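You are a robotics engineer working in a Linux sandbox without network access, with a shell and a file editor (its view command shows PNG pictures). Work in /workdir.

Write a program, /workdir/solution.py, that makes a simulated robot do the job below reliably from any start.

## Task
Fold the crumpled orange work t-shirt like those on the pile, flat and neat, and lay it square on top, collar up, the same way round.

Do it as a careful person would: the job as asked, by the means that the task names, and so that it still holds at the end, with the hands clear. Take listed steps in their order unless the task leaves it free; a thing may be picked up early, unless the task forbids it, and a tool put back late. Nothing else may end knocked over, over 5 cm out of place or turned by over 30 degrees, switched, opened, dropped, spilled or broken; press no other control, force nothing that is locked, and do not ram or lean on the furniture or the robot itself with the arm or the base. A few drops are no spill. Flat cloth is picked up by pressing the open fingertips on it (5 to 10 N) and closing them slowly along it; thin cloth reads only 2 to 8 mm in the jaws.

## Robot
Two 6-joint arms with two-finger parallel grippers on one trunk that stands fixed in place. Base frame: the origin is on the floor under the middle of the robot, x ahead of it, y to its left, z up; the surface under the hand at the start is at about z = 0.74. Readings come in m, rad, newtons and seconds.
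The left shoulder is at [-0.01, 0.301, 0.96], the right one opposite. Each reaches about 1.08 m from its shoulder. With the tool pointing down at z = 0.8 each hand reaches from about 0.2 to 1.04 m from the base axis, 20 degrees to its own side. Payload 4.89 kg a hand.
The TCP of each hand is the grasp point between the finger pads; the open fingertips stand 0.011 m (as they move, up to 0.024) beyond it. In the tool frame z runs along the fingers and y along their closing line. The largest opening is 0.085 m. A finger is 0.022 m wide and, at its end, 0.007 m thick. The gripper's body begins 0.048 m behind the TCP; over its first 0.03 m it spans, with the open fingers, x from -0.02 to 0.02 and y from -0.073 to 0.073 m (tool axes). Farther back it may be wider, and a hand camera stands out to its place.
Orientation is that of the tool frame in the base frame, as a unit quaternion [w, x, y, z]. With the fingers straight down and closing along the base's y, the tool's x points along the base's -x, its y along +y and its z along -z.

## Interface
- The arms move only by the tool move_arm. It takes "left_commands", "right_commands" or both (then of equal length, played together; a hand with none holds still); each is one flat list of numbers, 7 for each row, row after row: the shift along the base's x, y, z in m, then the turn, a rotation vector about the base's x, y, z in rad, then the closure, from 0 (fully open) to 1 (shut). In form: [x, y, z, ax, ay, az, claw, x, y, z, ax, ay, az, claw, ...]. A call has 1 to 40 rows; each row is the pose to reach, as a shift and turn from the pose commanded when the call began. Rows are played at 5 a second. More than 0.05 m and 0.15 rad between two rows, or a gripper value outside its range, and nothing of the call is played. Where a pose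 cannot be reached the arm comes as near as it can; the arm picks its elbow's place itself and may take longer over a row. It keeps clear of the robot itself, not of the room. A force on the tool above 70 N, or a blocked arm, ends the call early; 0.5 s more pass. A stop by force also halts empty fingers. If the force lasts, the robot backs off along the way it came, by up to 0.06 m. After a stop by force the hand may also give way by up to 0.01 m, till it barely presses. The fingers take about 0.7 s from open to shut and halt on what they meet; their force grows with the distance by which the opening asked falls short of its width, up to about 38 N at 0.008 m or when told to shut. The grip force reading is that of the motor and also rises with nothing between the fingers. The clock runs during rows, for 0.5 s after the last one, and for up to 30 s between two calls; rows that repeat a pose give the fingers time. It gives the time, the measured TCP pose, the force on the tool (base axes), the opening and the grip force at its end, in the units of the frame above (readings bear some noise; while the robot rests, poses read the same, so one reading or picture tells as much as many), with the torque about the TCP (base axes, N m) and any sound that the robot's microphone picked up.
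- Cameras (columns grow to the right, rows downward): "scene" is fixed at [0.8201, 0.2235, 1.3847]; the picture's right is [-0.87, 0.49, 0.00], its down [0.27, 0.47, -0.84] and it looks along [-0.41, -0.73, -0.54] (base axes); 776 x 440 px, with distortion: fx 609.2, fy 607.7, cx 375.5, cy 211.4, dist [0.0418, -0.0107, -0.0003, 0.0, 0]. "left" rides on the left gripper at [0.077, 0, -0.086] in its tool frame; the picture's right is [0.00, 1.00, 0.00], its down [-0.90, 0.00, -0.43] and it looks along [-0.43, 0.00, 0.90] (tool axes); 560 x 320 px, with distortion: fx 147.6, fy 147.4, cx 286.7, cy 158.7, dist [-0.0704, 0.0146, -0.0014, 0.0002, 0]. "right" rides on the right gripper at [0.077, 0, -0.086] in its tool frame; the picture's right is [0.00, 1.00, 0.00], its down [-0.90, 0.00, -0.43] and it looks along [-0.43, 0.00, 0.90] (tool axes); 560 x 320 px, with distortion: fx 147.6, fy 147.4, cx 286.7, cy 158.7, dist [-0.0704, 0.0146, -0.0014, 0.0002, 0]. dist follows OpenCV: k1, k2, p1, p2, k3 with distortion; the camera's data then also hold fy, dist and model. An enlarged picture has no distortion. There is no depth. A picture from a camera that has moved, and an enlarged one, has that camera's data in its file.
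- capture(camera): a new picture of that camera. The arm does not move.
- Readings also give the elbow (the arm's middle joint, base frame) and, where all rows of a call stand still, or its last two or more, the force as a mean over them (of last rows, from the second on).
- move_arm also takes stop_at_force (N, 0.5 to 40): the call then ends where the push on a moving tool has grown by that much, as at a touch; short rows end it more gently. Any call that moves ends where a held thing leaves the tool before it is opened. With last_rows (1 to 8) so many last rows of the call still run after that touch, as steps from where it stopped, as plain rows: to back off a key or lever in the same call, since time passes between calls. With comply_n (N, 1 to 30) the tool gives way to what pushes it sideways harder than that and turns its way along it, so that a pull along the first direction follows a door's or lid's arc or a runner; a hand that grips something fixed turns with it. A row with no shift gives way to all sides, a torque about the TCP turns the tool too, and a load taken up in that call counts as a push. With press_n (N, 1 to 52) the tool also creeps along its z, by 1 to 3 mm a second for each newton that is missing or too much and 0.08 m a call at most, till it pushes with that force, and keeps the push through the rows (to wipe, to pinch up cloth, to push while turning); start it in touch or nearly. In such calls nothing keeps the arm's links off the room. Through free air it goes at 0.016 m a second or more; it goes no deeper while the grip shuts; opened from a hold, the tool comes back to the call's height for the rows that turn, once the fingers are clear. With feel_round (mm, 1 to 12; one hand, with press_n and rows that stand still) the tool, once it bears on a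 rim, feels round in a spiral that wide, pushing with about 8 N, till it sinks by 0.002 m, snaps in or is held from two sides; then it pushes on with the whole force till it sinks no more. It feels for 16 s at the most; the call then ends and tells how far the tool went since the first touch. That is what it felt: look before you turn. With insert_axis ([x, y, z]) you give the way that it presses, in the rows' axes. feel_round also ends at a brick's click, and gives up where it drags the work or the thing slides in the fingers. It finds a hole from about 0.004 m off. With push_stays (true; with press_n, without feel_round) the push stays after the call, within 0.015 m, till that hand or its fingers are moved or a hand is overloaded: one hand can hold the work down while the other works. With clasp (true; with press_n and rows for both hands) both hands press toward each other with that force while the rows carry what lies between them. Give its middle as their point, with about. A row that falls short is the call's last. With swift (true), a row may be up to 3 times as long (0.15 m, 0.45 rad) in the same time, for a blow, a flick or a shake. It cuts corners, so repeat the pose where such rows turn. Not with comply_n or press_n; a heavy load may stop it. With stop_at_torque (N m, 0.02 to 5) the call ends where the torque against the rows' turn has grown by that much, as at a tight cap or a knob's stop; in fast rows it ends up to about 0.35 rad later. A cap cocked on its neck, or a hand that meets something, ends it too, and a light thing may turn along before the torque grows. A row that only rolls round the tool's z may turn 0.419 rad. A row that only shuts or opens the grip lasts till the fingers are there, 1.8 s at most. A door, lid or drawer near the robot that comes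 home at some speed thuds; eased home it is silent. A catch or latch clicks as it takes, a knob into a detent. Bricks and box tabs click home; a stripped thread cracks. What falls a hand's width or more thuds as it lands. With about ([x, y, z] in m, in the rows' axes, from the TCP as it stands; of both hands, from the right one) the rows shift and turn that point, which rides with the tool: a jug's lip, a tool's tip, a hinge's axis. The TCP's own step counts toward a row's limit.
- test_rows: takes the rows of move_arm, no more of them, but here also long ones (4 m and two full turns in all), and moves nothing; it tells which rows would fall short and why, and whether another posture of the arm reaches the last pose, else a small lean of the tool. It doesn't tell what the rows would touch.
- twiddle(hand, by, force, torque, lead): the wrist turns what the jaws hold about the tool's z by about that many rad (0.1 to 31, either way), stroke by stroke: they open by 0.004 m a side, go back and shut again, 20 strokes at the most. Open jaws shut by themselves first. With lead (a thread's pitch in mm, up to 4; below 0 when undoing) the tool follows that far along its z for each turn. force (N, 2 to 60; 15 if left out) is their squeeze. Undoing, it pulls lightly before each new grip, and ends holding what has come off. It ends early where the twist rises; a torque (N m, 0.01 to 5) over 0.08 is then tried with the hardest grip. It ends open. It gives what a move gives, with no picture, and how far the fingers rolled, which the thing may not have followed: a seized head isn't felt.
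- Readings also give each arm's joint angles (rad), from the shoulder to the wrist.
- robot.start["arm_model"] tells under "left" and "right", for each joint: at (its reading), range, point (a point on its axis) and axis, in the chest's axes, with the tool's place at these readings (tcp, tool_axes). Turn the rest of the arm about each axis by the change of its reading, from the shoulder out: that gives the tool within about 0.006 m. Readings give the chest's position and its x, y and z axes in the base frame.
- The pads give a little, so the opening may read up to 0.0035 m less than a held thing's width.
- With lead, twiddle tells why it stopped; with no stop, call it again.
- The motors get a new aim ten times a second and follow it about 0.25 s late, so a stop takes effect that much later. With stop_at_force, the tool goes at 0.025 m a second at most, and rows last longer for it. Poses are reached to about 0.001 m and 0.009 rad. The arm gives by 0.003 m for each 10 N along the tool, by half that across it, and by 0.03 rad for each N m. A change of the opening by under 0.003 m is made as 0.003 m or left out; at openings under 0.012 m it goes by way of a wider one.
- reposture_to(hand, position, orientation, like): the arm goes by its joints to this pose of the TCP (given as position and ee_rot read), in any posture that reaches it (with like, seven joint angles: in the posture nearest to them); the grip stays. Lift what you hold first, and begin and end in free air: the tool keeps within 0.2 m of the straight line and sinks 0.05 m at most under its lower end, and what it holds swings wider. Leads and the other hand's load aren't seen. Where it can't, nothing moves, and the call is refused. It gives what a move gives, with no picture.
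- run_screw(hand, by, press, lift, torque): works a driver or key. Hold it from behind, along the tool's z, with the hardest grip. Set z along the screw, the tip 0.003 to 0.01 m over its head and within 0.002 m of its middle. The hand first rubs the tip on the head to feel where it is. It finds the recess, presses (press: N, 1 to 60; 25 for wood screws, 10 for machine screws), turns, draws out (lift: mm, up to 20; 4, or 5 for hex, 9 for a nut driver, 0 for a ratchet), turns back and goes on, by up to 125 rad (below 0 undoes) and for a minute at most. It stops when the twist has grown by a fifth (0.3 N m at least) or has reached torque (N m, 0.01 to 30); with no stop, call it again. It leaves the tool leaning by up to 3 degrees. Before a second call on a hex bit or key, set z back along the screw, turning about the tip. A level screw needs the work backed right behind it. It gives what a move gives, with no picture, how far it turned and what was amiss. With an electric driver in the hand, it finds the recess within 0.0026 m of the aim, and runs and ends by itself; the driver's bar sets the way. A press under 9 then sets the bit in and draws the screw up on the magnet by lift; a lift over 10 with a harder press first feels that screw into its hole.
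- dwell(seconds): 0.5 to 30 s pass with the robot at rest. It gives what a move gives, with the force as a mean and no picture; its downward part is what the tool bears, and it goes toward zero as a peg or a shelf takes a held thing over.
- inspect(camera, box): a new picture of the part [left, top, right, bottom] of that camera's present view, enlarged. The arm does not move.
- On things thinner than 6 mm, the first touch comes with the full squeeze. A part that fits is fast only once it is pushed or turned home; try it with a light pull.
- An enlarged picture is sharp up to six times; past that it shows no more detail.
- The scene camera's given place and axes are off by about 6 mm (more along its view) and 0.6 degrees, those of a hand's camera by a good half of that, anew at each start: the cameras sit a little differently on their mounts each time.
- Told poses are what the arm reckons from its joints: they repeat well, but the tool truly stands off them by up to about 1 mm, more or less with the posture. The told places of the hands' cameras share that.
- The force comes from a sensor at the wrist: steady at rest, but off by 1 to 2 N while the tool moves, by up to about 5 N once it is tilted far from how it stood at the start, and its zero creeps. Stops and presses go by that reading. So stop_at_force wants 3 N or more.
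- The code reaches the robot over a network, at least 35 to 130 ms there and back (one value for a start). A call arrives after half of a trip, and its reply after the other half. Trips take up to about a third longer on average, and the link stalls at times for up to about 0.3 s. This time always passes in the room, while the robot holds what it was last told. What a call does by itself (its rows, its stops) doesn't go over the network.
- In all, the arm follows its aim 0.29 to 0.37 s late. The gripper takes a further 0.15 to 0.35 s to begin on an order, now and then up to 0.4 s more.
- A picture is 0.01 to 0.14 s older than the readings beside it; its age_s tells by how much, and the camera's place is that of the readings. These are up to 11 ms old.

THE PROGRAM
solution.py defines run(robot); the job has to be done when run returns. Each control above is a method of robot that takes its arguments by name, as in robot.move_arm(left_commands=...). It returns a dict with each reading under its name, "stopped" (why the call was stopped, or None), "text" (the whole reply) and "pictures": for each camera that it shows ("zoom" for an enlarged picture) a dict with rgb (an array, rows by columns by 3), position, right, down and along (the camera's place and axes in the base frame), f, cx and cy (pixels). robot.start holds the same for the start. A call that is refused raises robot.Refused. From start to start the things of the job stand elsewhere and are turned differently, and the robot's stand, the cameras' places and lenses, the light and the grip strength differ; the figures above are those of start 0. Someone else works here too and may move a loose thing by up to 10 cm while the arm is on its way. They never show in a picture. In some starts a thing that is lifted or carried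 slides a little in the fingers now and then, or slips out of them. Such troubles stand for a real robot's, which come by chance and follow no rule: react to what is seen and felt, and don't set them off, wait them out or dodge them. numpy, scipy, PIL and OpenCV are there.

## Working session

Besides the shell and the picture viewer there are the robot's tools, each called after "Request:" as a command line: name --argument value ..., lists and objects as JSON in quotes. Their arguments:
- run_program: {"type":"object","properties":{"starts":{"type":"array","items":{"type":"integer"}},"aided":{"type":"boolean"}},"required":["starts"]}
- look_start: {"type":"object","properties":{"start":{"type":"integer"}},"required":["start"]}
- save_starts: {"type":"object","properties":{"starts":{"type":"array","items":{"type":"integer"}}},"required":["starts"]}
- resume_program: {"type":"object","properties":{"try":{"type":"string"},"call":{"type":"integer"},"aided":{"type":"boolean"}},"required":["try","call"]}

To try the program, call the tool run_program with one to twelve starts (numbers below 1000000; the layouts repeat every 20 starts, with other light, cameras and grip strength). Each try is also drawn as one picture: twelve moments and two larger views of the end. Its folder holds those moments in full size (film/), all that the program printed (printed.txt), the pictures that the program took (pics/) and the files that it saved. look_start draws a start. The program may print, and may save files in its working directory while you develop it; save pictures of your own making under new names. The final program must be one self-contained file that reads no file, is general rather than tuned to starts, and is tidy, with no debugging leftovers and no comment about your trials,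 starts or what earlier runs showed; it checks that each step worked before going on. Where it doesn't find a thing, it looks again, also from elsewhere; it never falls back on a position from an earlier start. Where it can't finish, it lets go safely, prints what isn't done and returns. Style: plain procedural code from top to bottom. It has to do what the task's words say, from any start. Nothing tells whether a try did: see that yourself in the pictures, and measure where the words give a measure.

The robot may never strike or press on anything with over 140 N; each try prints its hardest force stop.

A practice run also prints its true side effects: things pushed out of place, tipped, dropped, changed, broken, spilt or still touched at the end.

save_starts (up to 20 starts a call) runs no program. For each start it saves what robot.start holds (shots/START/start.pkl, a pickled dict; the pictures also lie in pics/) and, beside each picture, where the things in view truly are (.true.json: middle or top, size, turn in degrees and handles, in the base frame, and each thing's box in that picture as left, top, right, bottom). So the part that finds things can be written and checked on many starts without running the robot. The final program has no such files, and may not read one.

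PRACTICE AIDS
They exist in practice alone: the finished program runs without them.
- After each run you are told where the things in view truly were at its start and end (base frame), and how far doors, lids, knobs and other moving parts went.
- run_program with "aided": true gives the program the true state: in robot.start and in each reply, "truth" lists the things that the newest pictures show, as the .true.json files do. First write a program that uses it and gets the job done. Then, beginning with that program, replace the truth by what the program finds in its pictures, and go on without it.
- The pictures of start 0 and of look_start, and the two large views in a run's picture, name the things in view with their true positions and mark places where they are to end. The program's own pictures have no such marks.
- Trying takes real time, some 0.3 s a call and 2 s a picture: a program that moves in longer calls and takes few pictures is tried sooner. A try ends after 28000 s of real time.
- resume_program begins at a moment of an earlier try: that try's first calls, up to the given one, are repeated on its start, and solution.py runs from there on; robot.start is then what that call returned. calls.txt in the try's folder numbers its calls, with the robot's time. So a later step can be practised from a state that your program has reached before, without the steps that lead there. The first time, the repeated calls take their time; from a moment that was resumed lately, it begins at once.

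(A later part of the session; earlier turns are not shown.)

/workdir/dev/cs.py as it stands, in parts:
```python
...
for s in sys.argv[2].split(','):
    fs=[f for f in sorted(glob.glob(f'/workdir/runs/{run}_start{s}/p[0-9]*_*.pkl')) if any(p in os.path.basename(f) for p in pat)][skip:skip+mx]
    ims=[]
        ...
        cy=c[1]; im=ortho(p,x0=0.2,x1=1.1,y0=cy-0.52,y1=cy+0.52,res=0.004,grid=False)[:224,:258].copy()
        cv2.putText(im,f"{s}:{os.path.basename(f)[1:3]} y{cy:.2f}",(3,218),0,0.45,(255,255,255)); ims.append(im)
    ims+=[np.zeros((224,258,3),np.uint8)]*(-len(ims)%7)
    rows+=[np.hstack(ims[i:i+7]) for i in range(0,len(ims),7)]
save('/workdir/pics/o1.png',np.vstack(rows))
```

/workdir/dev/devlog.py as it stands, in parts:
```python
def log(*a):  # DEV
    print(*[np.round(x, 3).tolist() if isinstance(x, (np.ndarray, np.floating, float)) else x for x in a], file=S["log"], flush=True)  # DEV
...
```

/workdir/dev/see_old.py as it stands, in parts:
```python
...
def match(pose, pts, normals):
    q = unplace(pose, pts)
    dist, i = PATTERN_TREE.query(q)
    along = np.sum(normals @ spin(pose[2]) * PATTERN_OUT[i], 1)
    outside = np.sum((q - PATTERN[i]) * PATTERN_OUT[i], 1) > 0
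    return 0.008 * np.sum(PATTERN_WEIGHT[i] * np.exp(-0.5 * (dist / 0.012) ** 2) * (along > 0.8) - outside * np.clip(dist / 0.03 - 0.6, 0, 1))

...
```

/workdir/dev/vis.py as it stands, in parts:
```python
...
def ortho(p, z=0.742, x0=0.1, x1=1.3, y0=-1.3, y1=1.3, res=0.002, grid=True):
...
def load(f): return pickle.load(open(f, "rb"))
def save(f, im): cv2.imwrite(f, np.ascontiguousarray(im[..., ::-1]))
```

Request:
run_program --starts '[40,41,42,43,44,45,47,50,51,52,54,59]' --aided true

```text
start 40: the program ran to its end; ended at 405 s after 165 calls; force stops 0; side effects: none; picture: runs/020_start40/film.png
truly, at the start (base frame, m): orange work t-shirt middle [0.573, -0.493, 0.781], its own corners (two of the hem, then the upper outer ends) [[0.433, -0.467, 0.742], [0.571, -0.475, 0.741], [0.497, -0.58, 0.743], [0.494, -0.423, 0.741]], the middle of its top edge [0.713, -0.484, 0.749], 13% lying open
truly, at the end (base frame, m): orange work t-shirt middle [0.61, -0.93, 0.793], its own corners (two of the hem, then the upper outer ends) [[0.671, -0.916, 0.785], [0.72, -0.975, 0.787], [0.685, -0.886, 0.8], [0.669, -0.96, 0.78]], the middle of its top edge [0.819, -0.925, 0.78], 31% lying open
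Not done: its size is off.

start 41: the program ran to its end; ended at 263 s after 94 calls; force stops 0; side effects: none; picture: runs/020_start41/film.png
truly, at the start (base frame, m): orange work t-shirt middle [0.497, 0.231, 0.781], its own corners (two of the hem, then the upper outer ends) [[0.357, 0.261, 0.742], [0.495, 0.249, 0.741], [0.419, 0.146, 0.743], [0.42, 0.303, 0.741]], the middle of its top edge [0.637, 0.236, 0.749], 13% lying open; folded orange t-shirt middle [0.57, -0.274, 0.769], turned -89.0 degrees; folded orange t-shirt middle [0.576, -0.282, 0.749], turned -91.0 degrees
truly, at the end (base frame, m): orange work t-shirt middle [0.543, -0.265, 0.792], its own corners (two of the hem, then the upper outer ends) [[0.647, -0.238, 0.785], [0.652, -0.304, 0.785], [0.622, -0.219, 0.797], [0.604, -0.294, 0.78]], the middle of its top edge [0.74, -0.279, 0.782], 31% lying open
Not done: its size is off.

start 42: the program ran to its end; ended at 305 s after 108 calls; force stops 0; side effects: none; picture: runs/020_start42/film.png
truly, at the start (base frame, m): orange work t-shirt middle [0.621, 0.05, 0.781], its own corners (two of the hem, then the upper outer ends) [[0.488, 0.1, 0.742], [0.622, 0.069, 0.741], [0.532, -0.023, 0.743], [0.556, 0.132, 0.741]], the middle of its top edge [0.761, 0.035, 0.749], 13% lying open; folded orange t-shirt middle [0.67, -0.474, 0.769], turned -89.0 degrees; folded orange t-shirt middle [0.676, -0.482, 0.749], turned -91.0 degrees
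truly, at the end (base frame, m): orange work t-shirt middle [0.561, 0.067, 0.748], its own corners (two of the hem, then the upper outer ends) [[0.46, 0.467, 0.743], [0.766, 0.224, 0.746], [0.515, -0.246, 0.747], [0.793, 0.108, 0.745]], the middle of its top edge [0.599, -0.177, 0.742], 51% lying open
Not done: the shirt is not folded.

start 43: the program ran to its end; ended at 324 s after 126 calls; force stops 0; side effects: none; picture: runs/020_start43/film.png
truly, at the start (base frame, m): orange work t-shirt middle [0.454, -0.062, 0.781], its own corners (two of the hem, then the upper outer ends) [[0.33, 0.01, 0.742], [0.458, -0.044, 0.741], [0.353, -0.118, 0.743], [0.403, 0.03, 0.741]], the middle of its top edge [0.589, -0.101, 0.749], 13% lying open; folded orange t-shirt middle [0.47, -0.574, 0.769], turned -89.0 degrees; folded orange t-shirt middle [0.476, -0.582, 0.749], turned -91.0 degrees
truly, at the end (base frame, m): orange work t-shirt middle [0.46, -0.584, 0.79], its own corners (two of the hem, then the upper outer ends) [[0.586, -0.504, 0.782], [0.59, -0.622, 0.786], [0.517, -0.538, 0.784], [0.521, -0.602, 0.78]], the middle of its top edge [0.652, -0.59, 0.781], 31% lying open; folded orange t-shirt middle [0.472, -0.576, 0.769], turned -86.0 degrees; folded orange t-shirt middle [0.477, -0.571, 0.749], turned -88.0 degrees
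The shirt lies folded on the pile.

start 44: the program ran to its end; ended at 307 s after 100 calls; force stops 0; side effects: none; picture: runs/020_start44/film.png
truly, at the start (base frame, m): orange work t-shirt middle [0.47, 0.252, 0.781], its own corners (two of the hem, then the upper outer ends) [[0.327, 0.253, 0.742], [0.465, 0.27, 0.741], [0.411, 0.153, 0.743], [0.38, 0.307, 0.741]], the middle of its top edge [0.606, 0.285, 0.749], 13% lying open; folded orange t-shirt middle [0.47, -0.274, 0.769], turned -89.0 degrees; folded orange t-shirt middle [0.476, -0.282, 0.749], turned -91.0 degrees
truly, at the end (base frame, m): orange work t-shirt middle [0.533, 0.385, 0.751], its own corners (two of the hem, then the upper outer ends) [[0.591, 0.05, 0.742], [0.599, 0.115, 0.742], [0.434, 0.635, 0.741], [0.724, 0.43, 0.742]], the middle of its top edge [0.532, 0.58, 0.744], 53% lying open
Not done: the shirt is not folded.

start 45: the program ran to its end; ended at 346 s after 138 calls; force stops 0; side effects: none; picture: runs/020_start45/film.png
truly, at the start (base frame, m): orange work t-shirt middle [0.405, 0.129, 0.781], its own corners (two of the hem, then the upper outer ends) [[0.263, 0.114, 0.742], [0.398, 0.146, 0.741], [0.357, 0.024, 0.743], [0.31, 0.174, 0.741]], the middle of its top edge [0.537, 0.178, 0.749], 13% lying open; folded orange t-shirt middle [0.47, -0.374, 0.769], turned -89.0 degrees; folded orange t-shirt middle [0.476, -0.382, 0.749], turned -91.0 degrees
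truly, at the end (base frame, m): orange work t-shirt middle [0.455, -0.37, 0.793], its own corners (two of the hem, then the upper outer ends) [[0.573, -0.3, 0.795], [0.529, -0.439, 0.79], [0.504, -0.351, 0.797], [0.513, -0.352, 0.78]], the middle of its top edge [0.653, -0.359, 0.782], 32% lying open
Not done: its size is off; its edges are off the pile's.

start 47: the program ran to its end; ended at 269 s after 104 calls; force stops 0; side effects: none; picture: runs/020_start47/film.png
truly, at the start (base frame, m): orange work t-shirt middle [0.494, 0.105, 0.781], its own corners (two of the hem, then the upper outer ends) [[0.365, 0.167, 0.742], [0.497, 0.123, 0.741], [0.398, 0.041, 0.743], [0.436, 0.193, 0.741]], the middle of its top edge [0.632, 0.077, 0.749], 13% lying open; folded orange t-shirt middle [0.52, -0.424, 0.769], turned -89.0 degrees; folded orange t-shirt middle [0.526, -0.432, 0.749], turned -91.0 degrees
truly, at the end (base frame, m): orange work t-shirt middle [0.512, -0.417, 0.791], its own corners (two of the hem, then the upper outer ends) [[0.633, -0.373, 0.781], [0.616, -0.481, 0.785], [0.567, -0.371, 0.787], [0.57, -0.442, 0.78]], the middle of its top edge [0.706, -0.414, 0.779], 31% lying open; folded orange t-shirt middle [0.52, -0.42, 0.769], turned -86.0 degrees
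Not done: its edges are off the pile's.

start 50: the program ran to its end; ended at 244 s after 92 calls; force stops 0; side effects: none; picture: runs/020_start50/film.png
truly, at the start (base frame, m): orange work t-shirt middle [0.703, -0.022, 0.781], its own corners (two of the hem, then the upper outer ends) [[0.565, 0.015, 0.742], [0.702, -0.004, 0.741], [0.62, -0.103, 0.743], [0.63, 0.054, 0.741]], the middle of its top edge [0.843, -0.024, 0.749], 13% lying open; folded orange t-shirt middle [0.77, -0.474, 0.769], turned -89.0 degrees
truly, at the end (base frame, m): orange work t-shirt middle [0.76, -0.456, 0.795], its own corners (two of the hem, then the upper outer ends) [[0.842, -0.493, 0.788], [0.862, -0.509, 0.784], [0.797, -0.438, 0.8], [0.838, -0.496, 0.784]], the middle of its top edge [0.947, -0.457, 0.781], 30% lying open
The shirt lies folded on the pile.

start 51: the program ran to its end; ended at 252 s after 92 calls; force stops 0; side effects: none; picture: runs/020_start51/film.png
truly, at the start (base frame, m): orange work t-shirt middle [0.579, -0.058, 0.781], its own corners (two of the hem, then the upper outer ends) [[0.441, -0.021, 0.742], [0.578, -0.04, 0.741], [0.497, -0.139, 0.743], [0.506, 0.017, 0.741]], the middle of its top edge [0.719, -0.06, 0.749], 13% lying open; folded orange t-shirt middle [0.57, -0.474, 0.769], turned -89.0 degrees; folded orange t-shirt middle [0.576, -0.482, 0.749], turned -91.0 degrees
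truly, at the end (base frame, m): orange work t-shirt middle [0.545, -0.464, 0.791], its own corners (two of the hem, then the upper outer ends) [[0.642, -0.473, 0.788], [0.688, -0.52, 0.781], [0.579, -0.43, 0.795], [0.625, -0.513, 0.78]], the middle of its top edge [0.739, -0.461, 0.781], 30% lying open; folded orange t-shirt middle [0.573, -0.467, 0.769], turned -85.0 degrees; folded orange t-shirt middle [0.578, -0.462, 0.749], turned -87.0 degrees
The shirt lies folded on the pile.

start 52: the program ran to its end; ended at 352 s after 126 calls; force stops 0; side effects: none; picture: runs/020_start52/film.png
truly, at the start (base frame, m): orange work t-shirt middle [0.558, -0.267, 0.781], its own corners (two of the hem, then the upper outer ends) [[0.417, -0.244, 0.742], [0.556, -0.249, 0.741], [0.485, -0.356, 0.743], [0.478, -0.199, 0.741]], the middle of its top edge [0.698, -0.255, 0.749], 13% lying open; folded orange t-shirt middle [0.57, -0.674, 0.769], turned -89.0 degrees; folded orange t-shirt middle [0.576, -0.682, 0.749], turned -91.0 degrees
truly, at the end (base frame, m): orange work t-shirt middle [0.516, -0.673, 0.79], its own corners (two of the hem, then the upper outer ends) [[0.5, -0.725, 0.781], [0.418, -0.617, 0.791], [0.628, -0.655, 0.79], [0.613, -0.73, 0.78]], the middle of its top edge [0.754, -0.68, 0.781], 33% lying open; folded orange t-shirt middle [0.582, -0.677, 0.769], turned -86.0 degrees; folded orange t-shirt middle [0.586, -0.672, 0.749], turned -87.0 degrees
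Not done: its size is off; its edges are off the pile's; something sticks out; the pile is not in its place.

start 54: the program ran to its end; ended at 382 s after 138 calls; force stops 0; side effects: none; picture: runs/020_start54/film.png
truly, at the start (base frame, m): orange work t-shirt middle [0.548, 0.072, 0.781], its own corners (two of the hem, then the upper outer ends) [[0.406, 0.087, 0.742], [0.545, 0.09, 0.741], [0.48, -0.021, 0.743], [0.465, 0.135, 0.741]], the middle of its top edge [0.687, 0.092, 0.749], 13% lying open; folded orange t-shirt middle [0.62, -0.424, 0.769], turned -89.0 degrees; folded orange t-shirt middle [0.626, -0.432, 0.749], turned -91.0 degrees
truly, at the end (base frame, m): orange work t-shirt middle [0.602, -0.419, 0.79], its own corners (two of the hem, then the upper outer ends) [[0.719, -0.358, 0.788], [0.737, -0.483, 0.783], [0.655, -0.378, 0.786], [0.645, -0.438, 0.78]], the middle of its top edge [0.797, -0.404, 0.781], 31% lying open
Not done: its size is off.

start 59: the program ran to its end; ended at 312 s after 98 calls; force stops 0; side effects: none; picture: runs/020_start59/film.png
truly, at the start (base frame, m): orange work t-shirt middle [0.764, -0.24, 0.781], its own corners (two of the hem, then the upper outer ends) [[0.622, -0.223, 0.742], [0.761, -0.222, 0.741], [0.695, -0.332, 0.743], [0.681, -0.176, 0.741]], the middle of its top edge [0.904, -0.222, 0.749], 13% lying open
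truly, at the end (base frame, m): orange work t-shirt middle [0.733, -0.095, 0.744], its own corners (two of the hem, then the upper outer ends) [[0.532, 0.254, 0.744], [0.931, 0.237, 0.756], [0.837, -0.238, 0.745], [0.429, -0.284, 0.704]], the middle of its top edge [0.766, -0.392, 0.742], 81% lying open
Not done: the shirt is not folded.
```

```bash
cd /workdir && cat > dev/lg.py <<'EOF'
import sys,glob,re
for d in sorted(glob.glob(f'/workdir/runs/{sys.argv[1]}*')):
    print('==',d.split('/')[-1]); out=[]
    for l in open(d+'/log.txt'):
        l=l.strip()
        if l.startswith('fit'):
            m=re.match(r'fit (\d+) \[.*, (\S+)\] score (\S+) area (\S+) print (\S+) sides (.*)',l); out.append(f'\n #{m[1]} t{clk:.0f} th{float(m[2])*57.3%360:.0f} s{float(m[3]):.2f} A{m[4]} pr{float(m[5]):.0f} {m[6]}')
        elif l.startswith('edges'):
            n=[float(x) for x in re.findall(r'[\d.]+',l)]
            out.append(' e'+''.join(str(min(9,int(x*10))) for x in n[:4])+(f' l{n[4]:.3f},{n[5]:.3f} w{n[6]:.3f}' if min(n[:4])>0.3 else ''))
        elif l.startswith('[LOOK]'): clk=float(re.search(r'clk (\S+)',l)[1])
        elif l.startswith('stretch'): out.append(' L'+l.split()[1])
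        elif l.startswith('spread'): out.append(' '+('FLIP' if 'over True' in l else 'SPREAD')+('s' if 'sleeve True' in l else ''))
        elif l.startswith('! stopped'):
            if 'the force' not in l or '70' in l: out.append(' STOP:'+l[10:50])
        elif l.startswith('!'): out.append(' !'+l[2:12])
        elif l.startswith('?'): out.append(' ?')
        elif l.startswith('[pinched]'): out.append(' p('+','.join(str(round(float(w)*1000,1)) for w in re.findall(r'w(0\.0\d*)',l) if float(w)<0.03)+')')
        elif l.startswith('[pinch not'): out.append(' NOTREACHED')
        elif l.startswith('half'): out.append('\n   H'+re.sub(r"[' ]",'',l[4:]))
        elif l.startswith('truth'): out.append('\n     T'+re.sub(r"[' ]",'',l[5:]))
        elif l.split()[0] in ('PACKET','AMISS','home','taut'): out.append('\n   '+l)
    print(''.join(out)[1:]); print('  ',[l for l in open(d+'/log.txt') if l.startswith('[')][-1][:45])
EOF
python3 dev/lg.py 020
```

```text
== 020_start40
 #2 t7 th324 s0.54 A0.045 pr0 [] e0007 p(7.6,9.7) p(3.2,2.2) L0.746
 #5 t96 th314 s0.61 A0.192 pr1 [] e0708 p(2.5) p(3.2,2.5) L0.785
 #7 t155 th229 s1.75 A0.232 pr1 [-1] e9009 p(4.3,5.8) SPREAD !left hand 
 #8 t193 th182 s1.93 A0.302 pr1 [1, -1] e9999 l0.639,0.624 w0.418 ? ? ? ? ? ? ? ?
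 #9 t202 th182 s1.94 A0.302 pr1 [1, -1] e9999 l0.639,0.624 w0.418 ? ? ? ? ? ? ? ?
 #10 t211 th182 s1.94 A0.302 pr1 [1, -1] e9999 l0.639,0.624 w0.418 p(3.2,2.9) FLIPs
 #11 t243 th175 s1.94 A0.319 pr0 [1, -1] e9999 l0.630,0.644 w0.437 p(2.5,3.2) FLIPs
 #12 t274 th177 s1.75 A0.309 pr1 [1, -1] e9999 l0.611,0.634 w0.443 p(2.2,3.6)
   taut 0.443 0.038 from 0.361
     T[[-0.139,0.242],[0.23,0.244],[0.246,0.234],[-0.194,0.189],[-0.011,0.346]]
   H[0.366,0.202,-1.552]length0.368rough0.001sides0.244-0.174shoulders0.335collar1.0
     T[[-0.136,0.253],[0.233,0.248],[0.248,0.238],[-0.19,0.201],[-0.006,0.355]]
   H[0.366,0.2,-1.548]length0.368rough0.001sides0.243-0.175shoulders0.334collar1.0 p(5.0,3.6)
     T[[0.665,-0.4,0.917],[0.709,-0.353,1.203],[0.669,-0.355,1.127],[0.651,-0.271,0.825]]
     T[[-0.018,0.033],[0.045,0.077],[-0.047,0.048],[0.026,0.029],[0.003,0.178]]0.828
   PACKET 19 [0.619, -0.233, -1.508] level [0.004, 0.006, 0.008, 0.019] min [-0.004, -0.0, 0.002, 0.017] far [0.005, 0.008, 0.019, 0.004] print 29.6 [0.016, -0.004]
   home [0.624, -0.927, -1.552] [0.006, 0.023, 0.009]
   AMISS ['its size is off']
   [END] real 2224 call 165 clk 404.9 stop None 
== 020_start41
 #2 t8 th319 s0.53 A0.045 pr0 [] e0006 p(10.8,7.1) p(6.9,6.4) L0.631
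 #5 t100 th166 s1.46 A0.252 pr0 [-1] e9197 p(2.4,4.1) SPREAD
 #6 t139 th182 s1.99 A0.3 pr0 [1, -1] e9999 l0.627,0.621 w0.417 p(2.8,3.2) FLIPs
 #7 t170 th176 s2.17 A0.32 pr1 [1, -1] e9999 l0.621,0.631 w0.442 ? p(4.8,2.8) !right hand
   taut 0.442 0.025 from 0.44
     T[[-0.232,0.303],[0.207,0.253],[0.221,0.25],[-0.229,0.245],[-0.016,0.347]]
   H[0.403,0.225,-1.578]length0.368rough0.001sides0.253-0.229shoulders0.338collar1.0
     T[[-0.217,0.306],[0.222,0.26],[0.236,0.257],[-0.214,0.248],[-0.001,0.352]]
   H[0.403,0.226,-1.581]length0.368rough0.001sides0.254-0.226shoulders0.338collar1.0 p(8.8,5.2)
     T[[0.658,-0.438,0.931],[0.658,-0.393,1.194],[0.633,-0.437,1.1],[0.602,-0.333,0.826]]
     T[[-0.033,0.079],[0.033,0.082],[-0.052,0.054],[0.023,0.035],[0.01,0.171]]0.824
   PACKET 13 [0.569, -0.272, -1.552] level [0.013, 0.001, 0.017, 0.011] min [0.009, -0.003, 0.013, 0.007] far [0.015, 0.003, 0.022, -0.002] print 29.76 [0.012, -0.008]
   home [0.569, -0.272, -1.552] [0.02, 0.007, 0.027]
   AMISS ['its size is off']
   [END] real 1940 call 94 clk 263.3 stop None |
== 020_start42
 #2 t8 th319 s0.53 A0.045 pr0 [] e0007 p(10.6,3.0) p(4.2,2.7) L0.729
 #5 t89 th158 s1.02 A0.191 pr0 [] e9093 p(4.6) p(4.2,2.3) L0.72
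 #7 t150 th239 s0.79 A0.193 pr0 [] e6007 p(2.3) p(1.9,7.2) L0.732
 #9 t214 th236 s0.94 A0.203 pr1 [] e9008 p(3.0) p(3.4,3.0) p(3.0,8.7) L0.715
   [END] real 2147 call 108 clk 305.3 stop None 
== 020_start43
 #2 t8 th307 s0.55 A0.045 pr0 [] e0007 p(2.9,7.6) p(2.9,2.9) L0.747
 #5 t87 th319 s0.68 A0.186 pr1 [] e0709 p(3.2) p(3.2,3.2) L0.766
 #7 t150 th311 s1.82 A0.229 pr0 [1] e0909 p(3.2,4.0) SPREAD
 #8 t182 th359 s2.03 A0.307 pr0 [-1, 1] e9999 l0.634,0.633 w0.423 p(3.6,3.2) FLIPs
 #9 t212 th5 s2.15 A0.328 pr1 [-1, 1] e9999 l0.643,0.638 w0.449 ? p(3.2,2.9)
   taut 0.449 0.025 from 0.44
     T[[-0.212,0.26],[0.21,0.257],[0.278,0.243],[-0.217,0.234],[-0.005,0.35]]
   H[0.4,0.152,-1.565]length0.374rough0.001sides0.242-0.24shoulders0.343collar1.0
     T[[-0.201,0.269],[0.221,0.264],[0.289,0.249],[-0.206,0.243],[0.006,0.358]]
   H[0.4,0.152,-1.563]length0.375rough0.001sides0.242-0.24shoulders0.343collar1.0 p(6.7,3.6)
     T[[0.597,-0.451,0.945],[0.588,-0.457,1.194],[0.516,-0.517,1.116],[0.507,-0.416,0.825]]
     T[[-0.072,0.114],[0.047,0.111],[-0.043,0.043],[0.021,0.043],[0.018,0.173]]0.824
   PACKET 16 [0.468, -0.34, -1.519] level [0.008, 0.007, 0.002, 0.013] min [0.006, 0.003, -0.002, 0.009] far [0.011, 0.015, 0.007, -0.003] print 28.68 [0.011, -0.001]
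   home [0.474, -0.579, -1.558] [0.014, 0.019, 0.007]
   AMISS []
   [END] real 2055 call 126 clk 323.5 stop None 
== 020_start44
 #2 t8 th332 s0.53 A0.044 pr0 [] e0007 p(12.0,8.3) p(7.3,2.3) L0.764
 #5 t100 th230 s1.58 A0.217 pr0 [-1] e9009 p(3.1,3.1) SPREAD !right hand
 #6 t135 th183 s2.00 A0.298 pr0 [1, -1] e9999 l0.614,0.625 w0.412 p(2.9,3.1) FLIPs
 #7 t173 th175 s2.04 A0.31 pr1 [1, -1] e9999 l0.623,0.622 w0.436 ? p(8.3,3.1)
 #8 t215 th248 s0.72 A0.064 pr0 [] e0008 p(5.7) p(3.6,3.9) p(4.4,2.9) L0.697
   [END] real 2208 call 100 clk 307.4 stop None 
== 020_start45
 #2 t8 th236 s0.51 A0.044 pr0 [] e0006 p(12.1,3.2) p(2.9,2.9) L0.785
 #5 t89 th229 s1.81 A0.225 pr0 [-1] e9009 p(3.2,2.9) SPREAD
 #6 t122 th183 s1.92 A0.293 pr0 [1, -1] e9999 l0.607,0.618 w0.417 p(2.9,3.6) FLIPs
 #7 t154 th175 s2.02 A0.308 pr1 [1, -1] e9999 l0.618,0.621 w0.439 STOP:stopped in row 20 (left hand): the arm w NOTREACHED
 #8 t166 th175 s2.00 A0.308 pr1 [1, -1] e9999 l0.618,0.621 w0.438 STOP:stopped in row 20 (left hand): the arm w NOTREACHED
 #9 t178 th175 s2.01 A0.308 pr1 [1, -1] e9999 l0.618,0.620 w0.439 p(2.9,3.6) FLIPs
 #10 t209 th177 s2.05 A0.314 pr0 [1, -1] e9999 l0.629,0.632 w0.427 p(2.9,2.9) FLIPs
 #11 t239 th175 s2.01 A0.31 pr1 [1, -1] e9999 l0.626,0.619 w0.434 ? p(3.2,2.0)
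   taut 0.434 0.036 from 0.44
     T[[-0.191,0.228],[0.181,0.221],[0.233,0.255],[-0.205,0.263],[-0.031,0.368]]
   H[0.408,0.139,-1.518]length0.382rough0.002sides0.22-0.244shoulders0.336collar1.0
     T[[-0.181,0.238],[0.19,0.211],[0.244,0.243],[-0.193,0.274],[-0.014,0.369]]
   H[0.408,0.137,-1.516]length0.382rough0.002sides0.22-0.246shoulders0.339collar1.0 p(4.9,2.3)
     T[[0.56,-0.496,0.95],[0.521,-0.465,1.226],[0.523,-0.482,1.129],[0.502,-0.332,0.848]]
     T[[-0.066,0.104],[0.071,0.055],[-0.017,0.033],[-0.016,0.043],[-0.004,0.182]]0.829
   PACKET 18 [0.467, -0.335, -1.535] level [0.016, 0.012, 0.011, 0.014] min [0.003, 0.002, -0.003, 0.002] far [0.018, 0.021, 0.024, 0.003] print 25.88 [0.018, -0.005]
   home [0.472, -0.373, -1.568] [0.026, 0.028, 0.026]
   AMISS ['its size is off', "its edges are off the pile's"]
   [END] real 2013 call 138 clk 345.6 stop None 
== 020_start47
 #2 t8 th307 s0.53 A0.045 pr0 [] e0007 p(7.0,3.2) p(1.9,3.2) L0.783
 #5 t90 th229 s1.75 A0.218 pr0 [-1] e9009 p(3.2,3.2) SPREAD
 #6 t123 th182 s1.96 A0.293 pr0 [1, -1] e9999 l0.624,0.621 w0.402 p(2.6,2.6) FLIPs
 #7 t154 th175 s2.16 A0.314 pr1 [1, -1] e9999 l0.620,0.623 w0.438 ? p(5.1,2.6)
   taut 0.438 0.033 from 0.44
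     T[[-0.221,0.263],[0.205,0.239],[0.227,0.226],[-0.281,0.25],[-0.013,0.351]]
   H[0.405,0.187,-1.562]length0.37rough0.001sides0.238-0.235shoulders0.333collar1.0
     T[[-0.209,0.268],[0.217,0.24],[0.238,0.227],[-0.269,0.256],[-0.0,0.354]]
   H[0.405,0.188,-1.563]length0.37rough0.001sides0.24-0.234shoulders0.332collar1.0 p(5.1,4.5)
     T[[0.643,-0.42,0.926],[0.614,-0.431,1.218],[0.576,-0.456,1.109],[0.566,-0.336,0.822]]
     T[[-0.039,0.105],[0.068,0.081],[-0.045,0.039],[0.026,0.038],[0.006,0.174]]0.818
   PACKET 14 [0.523, -0.297, -1.512] level [0.013, 0.001, -0.004, 0.019] min [0.006, -0.001, -0.009, 0.016] far [0.014, 0.003, -0.003, 0.004] print 31.0 [0.01, -0.001]
   home [0.53, -0.422, -1.557] [0.019, 0.006, 0.005]
   AMISS ["its edges are off the pile's"]
   [END] real 1835 call 104 clk 268.5 stop None 
== 020_start50
 #2 t8 th318 s0.55 A0.045 pr0 [] e0006 p(6.9,10.5) p(3.3,2.4) L0.728
 #5 t90 th321 s1.29 A0.195 pr1 [1] e0709 p(3.3,2.7) SPREAD
 #6 t119 th359 s1.83 A0.3 pr1 [-1, 1] e9999 l0.630,0.625 w0.419 p(6.0,3.9)
   taut 0.419 0.038 from 0.387
     T[[-0.213,0.268],[0.206,0.249],[0.254,0.204],[-0.265,0.216],[0.007,0.36]]
   H[0.515,0.339,-1.56]length0.38rough0.001sides0.22-0.253shoulders0.349collar1.0
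     T[[-0.228,0.273],[0.191,0.249],[0.231,0.203],[-0.28,0.222],[-0.007,0.363]]
   H[0.515,0.338,-1.559]length0.38rough0.001sides0.219-0.255shoulders0.351collar1.0 p(4.8,2.4)
     T[[0.823,-0.242,0.924],[0.859,-0.185,1.218],[0.804,-0.208,1.126],[0.831,-0.151,0.806]] !left hand 
     T[[0.033,0.063],[0.05,0.084],[-0.024,0.02],[0.035,0.058],[0.001,0.167]]0.826
   PACKET 13 [0.77, -0.057, -1.538] level [0.004, -0.005, 0.0, 0.007] min [-0.015, -0.019, -0.002, 0.005] far [0.006, 0.007, 0.003, -0.004] print 29.76 [-0.022, 0.009]
   home [0.778, -0.471, -1.564] [0.019, -0.001, 0.005]
   AMISS []
   [END] real 1686 call 92 clk 244.3 stop None |
== 020_start51
 #2 t8 th216 s0.52 A0.046 pr0 [] e0006 p(6.8,12.0) p(3.2,2.5) L0.753
 #5 t94 th317 s1.48 A0.195 pr1 [1] e0909 p(3.6,6.5) SPREAD
 #6 t130 th0 s2.01 A0.301 pr1 [-1, 1] e9999 l0.633,0.612 w0.418 p(2.9,6.5)
   taut 0.418 0.047 from 0.44
     T[[-0.225,0.262],[0.2,0.279],[0.26,0.184],[-0.256,0.236],[0.017,0.349]]
   H[0.417,0.189,-1.562]length0.368rough0.001sides0.216-0.259shoulders0.338collar1.0
     T[[-0.243,0.255],[0.182,0.268],[0.242,0.173],[-0.274,0.229],[0.0,0.34]]
   H[0.417,0.191,-1.568]length0.367rough0.001sides0.217-0.257shoulders0.339collar1.0 p(8.4,8.4)
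     T[[0.635,-0.411,0.901],[0.686,-0.379,1.222],[0.588,-0.421,1.116],[0.623,-0.314,0.811]]
     T[[0.014,0.064],[0.066,0.104],[-0.035,0.004],[0.052,0.043],[0.012,0.16]]0.826
   PACKET 13 [0.568, -0.265, -1.5] level [0.007, 0.002, 0.007, 0.001] min [0.003, 0.0, 0.001, -0.003] far [0.007, 0.008, 0.012, -0.005] print 31.72 [-0.007, -0.019]
   home [0.574, -0.471, -1.554] [0.023, 0.012, 0.019]
   AMISS []
   [END] real 1788 call 92 clk 251.5 stop None |
== 020_start52
 #2 t8 th326 s0.52 A0.046 pr0 [] e0007 p(1.9,10.8) p(1.9,4.8) L0.739
 #5 t94 th78 s0.42 A0.146 pr0 [] e0007 p(3.2) p(3.2,5.3) L0.765
 #7 t161 th312 s1.81 A0.222 pr0 [1] e0909 p(4.8,4.0) SPREAD
 #8 t198 th357 s1.98 A0.307 pr0 [-1, 1] e9999 l0.629,0.635 w0.429 p(2.9,2.9) FLIPs
 #9 t228 th6 s2.17 A0.328 pr1 [-1, 1] e9999 l0.646,0.634 w0.442 ? p(3.2,6.0)
   taut 0.442 0.026 from 0.373
     T[[-0.243,0.247],[0.208,0.252],[0.259,0.261],[-0.251,0.264],[0.005,0.356]]
   H[0.312,0.162,-1.589]length0.376rough0.001sides0.244-0.232shoulders0.343collar1.0
     T[[-0.243,0.248],[0.208,0.261],[0.254,0.271],[-0.251,0.265],[0.003,0.361]]
   H[0.312,0.163,-1.589]length0.376rough0.001sides0.245-0.231shoulders0.343collar1.0 p(3.6,4.0)
     T[[0.496,-0.389,0.831],[0.431,-0.434,0.996],[0.626,-0.44,1.103],[0.609,-0.349,0.818]]
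     T[[0.034,-0.087],[-0.08,-0.16],[-0.028,0.046],[0.046,0.026],[0.005,0.17]]0.825
   PACKET 16 [0.565, -0.276, -1.511] level [-0.001, 0.01, 0.033, 0.01] min [-0.003, 0.008, 0.014, 0.007] far [0.002, 0.012, 0.063, -0.003] print 26.88 [0.007, -0.006]
   home [0.573, -0.681, -1.558] [0.003, 0.026, 0.063]
   AMISS ['its size is off', "its edges are off the pile's", 'something sticks out', 'the pile is not in its place']
   [END] real 2239 call 126 clk 352.3 stop None 
== 020_start54
 #2 t8 th224 s0.52 A0.045 pr0 [] e0006 p(11.2,4.5) p(7.2,4.0) L0.774
 #5 t97 th229 s1.75 A0.218 pr0 [-1] e9009 p(4.0,3.5) SPREAD
 #6 t131 th182 s1.94 A0.296 pr0 [1, -1] e9999 l0.615,0.628 w0.418 p(8.0,4.0) FLIPs
 #7 t166 th175 s1.94 A0.316 pr1 [1, -1] e9999 l0.628,0.634 w0.442 STOP:stopped in row 19 (left hand): the arm w NOTREACHED
 #8 t178 th175 s1.96 A0.316 pr1 [1, -1] e9999 l0.629,0.634 w0.443 !left hand  !right hand STOP:stopped in row 19 (left hand): the arm w NOTREACHED
 #9 t190 th175 s1.96 A0.316 pr1 [1, -1] e9999 l0.628,0.634 w0.443 p(2.9,8.8) FLIP
 #10 t226 th183 s1.98 A0.312 pr0 [1, -1] e9999 l0.640,0.640 w0.426 p(3.2,3.2) FLIPs
 #11 t261 th176 s1.96 A0.316 pr1 [1, -1] e9999 l0.633,0.625 w0.436 ? p(2.9,7.7)
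   taut 0.436 0.039 from 0.44
     T[[-0.205,0.272],[0.214,0.281],[0.219,0.253],[-0.218,0.264],[-0.012,0.36]]
   H[0.404,0.237,-1.544]length0.374rough0.001sides0.237-0.253shoulders0.34collar1.0
     T[[-0.205,0.282],[0.214,0.279],[0.219,0.251],[-0.218,0.274],[-0.009,0.364]]
   H[0.404,0.238,-1.546]length0.374rough0.001sides0.238-0.252shoulders0.339collar1.0 p(7.2,4.0)
     T[[0.733,-0.351,0.94],[0.736,-0.355,1.225],[0.661,-0.365,1.112],[0.653,-0.263,0.826]]
     T[[-0.053,0.102],[0.075,0.112],[-0.037,0.038],[0.023,0.024],[-0.001,0.177]]0.816
   PACKET 18 [0.613, -0.229, -1.524] level [0.015, 0.008, 0.007, 0.01] min [0.008, 0.006, 0.003, 0.009] far [0.016, 0.009, 0.01, -0.004] print 29.88 [0.014, -0.013]
   home [0.618, -0.421, -1.567] [0.024, 0.014, 0.019]
   AMISS ['its size is off']
   [END] real 2298 call 138 clk 382.1 stop None 
== 020_start59
 #2 t8 th225 s0.48 A0.046 pr0 [] e0006 p(7.0,11.5) p(3.7,4.1) L0.7
 #5 t97 th319 s1.20 A0.185 pr1 [1] e0708 p(4.1,3.0) SPREAD
 #6 t133 th357 s1.66 A0.288 pr1 [-1, 1] e9999 l0.624,0.595 w0.413 p(3.3,7.0) FLIPs STOP:stopped in row 5 (right hand): the held 
 #7 t172 th252 s0.64 A0.064 pr0 [] e0006 p(7.8) p(4.1,3.3) p(6.7,3.3) L0.751
 #10 t274 th230 s1.68 A0.209 pr0 [-1] e9009 p(5.6,4.4) SPREAD
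   [END] real 2211 call 98 clk 311.8 stop None |
```

```bash
cd /workdir/dev && cat > pk.py <<'EOF'
"""packet sheet: pk.py run starts -> half-folded, packet (with the pile's outline), end"""
import sys,glob,os,re
from vis import *
rows=[]
def centre(p,z):
    o=ortho(p,z=z,res=0.004,grid=False).astype(float); m=(o[...,0]>1.7*o[...,1])&(o[...,0]>50); r,c=np.nonzero(m); return 1.3-np.median(r)*.004,1.3-np.median(c)*.004
for s in sys.argv[2].split(','):
    d=f'/workdir/runs/{sys.argv[1]}_start{s}'
    for l in [l for l in open(d+'/log.txt') if l.startswith('PACKET')]:
        n=int(l.split()[1]); px,py,th=eval(l[l.index('['):l.index(']')+1]); ims=[]
        fs=sorted(glob.glob(d+'/p[0-9]*_*.pkl')); half=[f for f in fs if 'shirt' in f and int(os.path.basename(f)[1:3])<n][-1]
        for f,z,k in ((half,0.745,0),(glob.glob(d+f'/p{n:02d}_*.pkl')[0],0.785,1),((glob.glob(d+f'/p{n+1:02d}_*.pkl')+[None])[0],0.785,2)):
            if not f: ims.append(np.zeros((380,320,3),np.uint8)); continue
            p=load(f); cx,cy=(px,py) if k==1 else centre(p,z); res=0.0018 if k==0 else 0.00125
            im=ortho(p,z=z,x0=cx-res*190,x1=cx+res*191,y0=cy-res*160,y1=cy+res*161,res=res,grid=False)[:380,:320].copy()
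            if k==1:
                c,sn=np.cos(th),np.sin(th); P=[(px+c*u-sn*v,py+sn*u+c*v) for u,v in((-.143,-.186),(.143,-.186),(.143,.186),(-.143,.186))]
                cv2.polylines(im,[np.array([((cy+res*161-y)/res,(cx+res*191-x)/res) for x,y in P]).round().astype(np.int32)],True,(0,0,255))
            cv2.putText(im,f'{s}:{os.path.basename(f)[1:3]}',(4,374),0,0.6,(255,255,255)); ims.append(im)
        rows.append(np.hstack(ims))
rows+=[np.zeros_like(rows[0])]*(len(rows)%2)
save('/workdir/pics/o1.png',np.vstack([np.hstack(rows[i:i+2]) for i in range(0,len(rows),2)]))
EOF
python3 pk.py 020 40,41,43,45,47,50; cp ../pics/o1.png ../pics/o2.png; python3 pk.py 020 51,52,54
```

```text
(no output)
```

View /workdir/pics/o2.png

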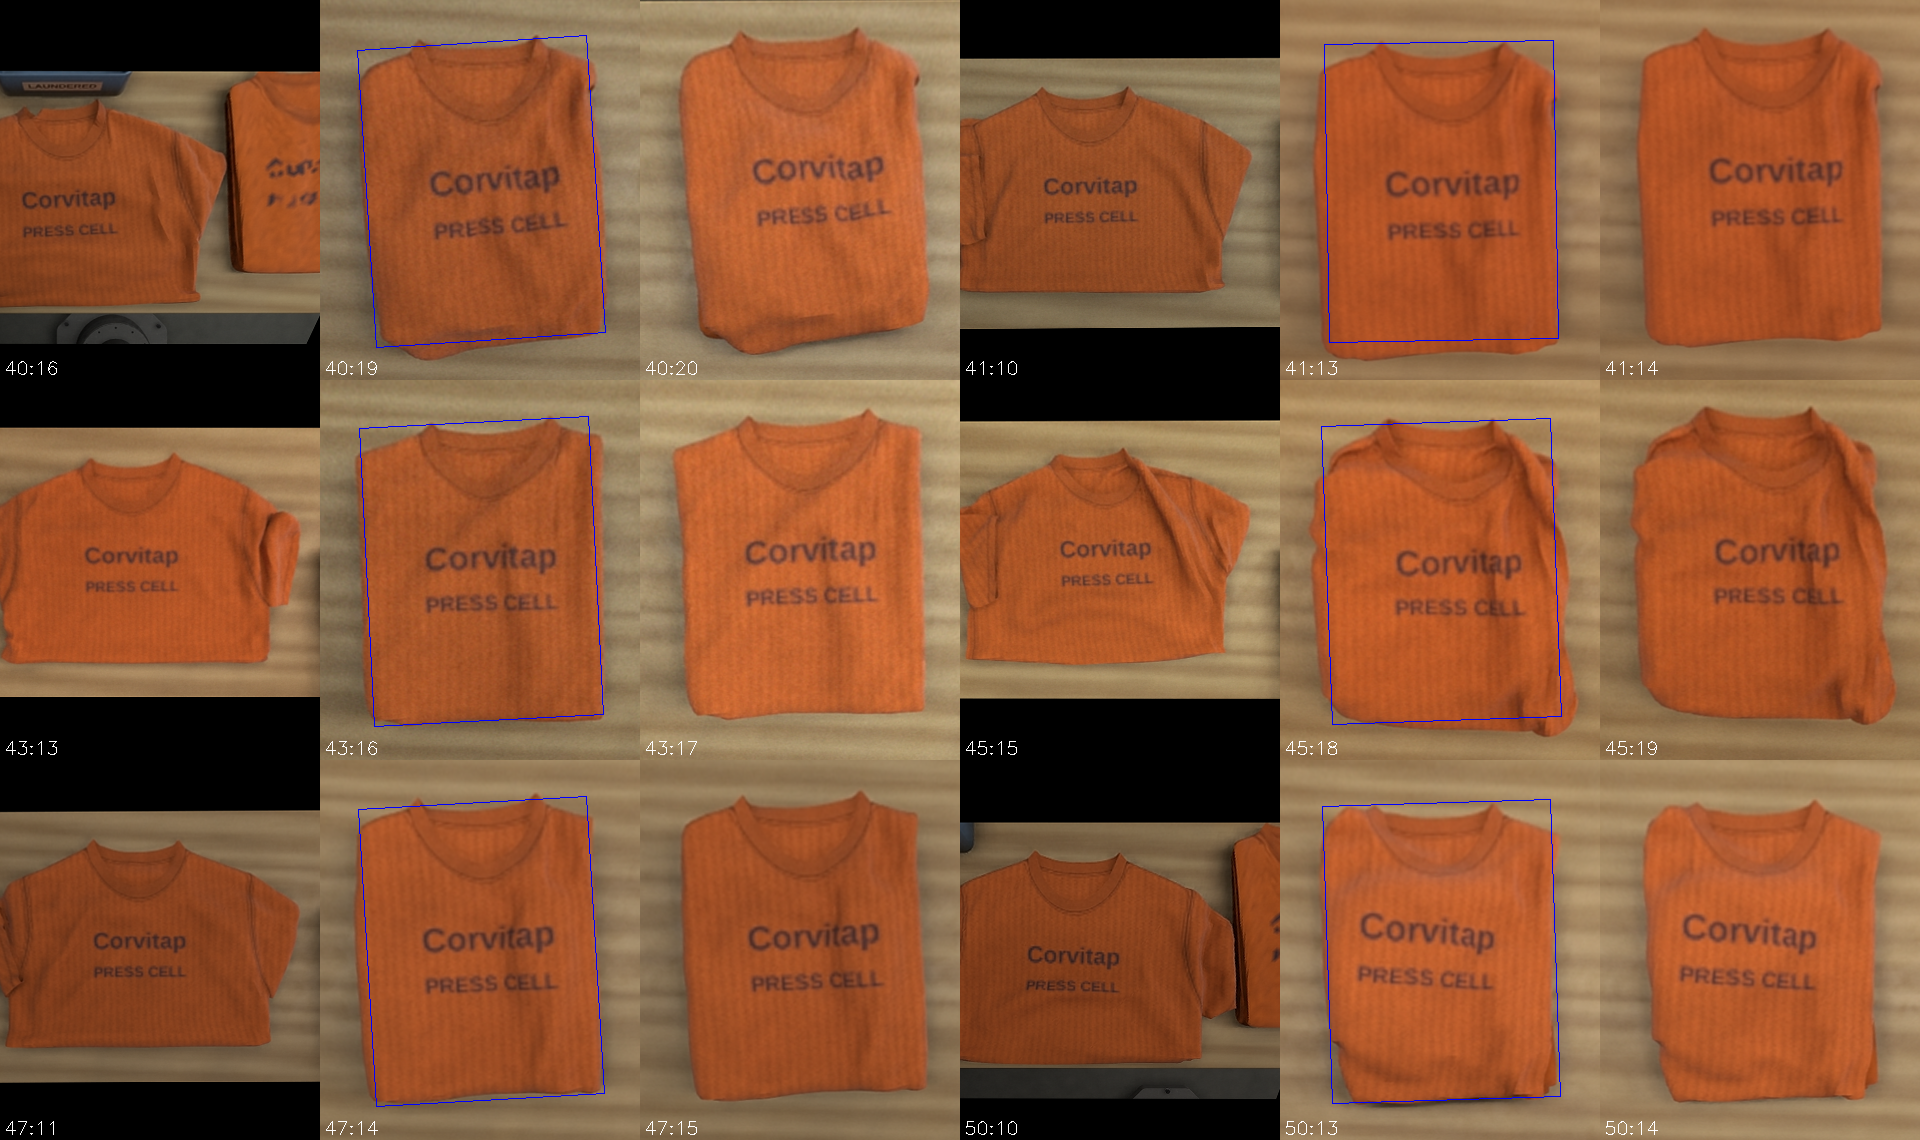

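View /workdir/pics/o1.png

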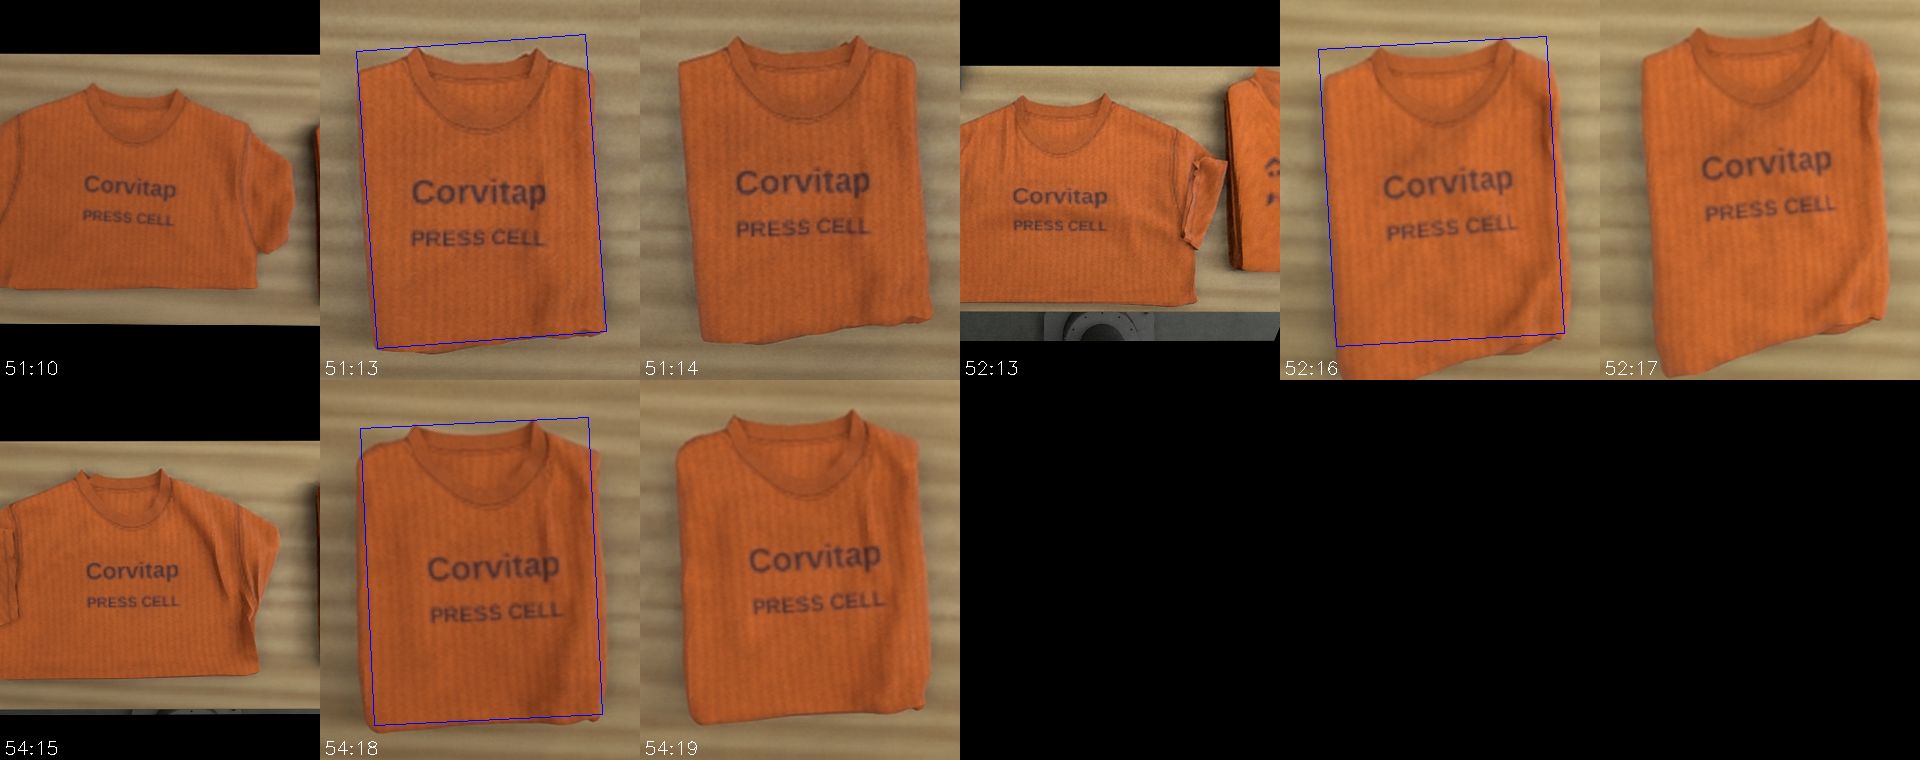

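```bash
cd /workdir && ls runs/020_start47 runs/020_start47/film; python3 -c "
from PIL import Image
im=Image.open('runs/020_start47/film.png'); print(im.size)"
```

```text
runs/020_start47:
calls.txt
film
film.png
log.txt
p01_survey.pkl
p02_shirt.pkl
p03_tail.pkl
p04_tail.pkl
p05_shirt.pkl
p06_shirt.pkl
p07_shirt.pkl
p08_shirt.pkl
p09_pile.pkl
p10_pile.pkl
p11_shirt.pkl
p12_hang.pkl
p13_hangr.pkl
p14_pile.pkl
p15_pile.pkl
pics
printed.txt
solution.py

runs/020_start47/film:
00_0s.png
01_25s.png
02_38s.png
03_61s.png
04_84s.png
05_104s.png
06_118s.png
07_147s.png
08_185s.png
09_221s.png
10_234s.png
11_269s.png
(1280, 1000)
```

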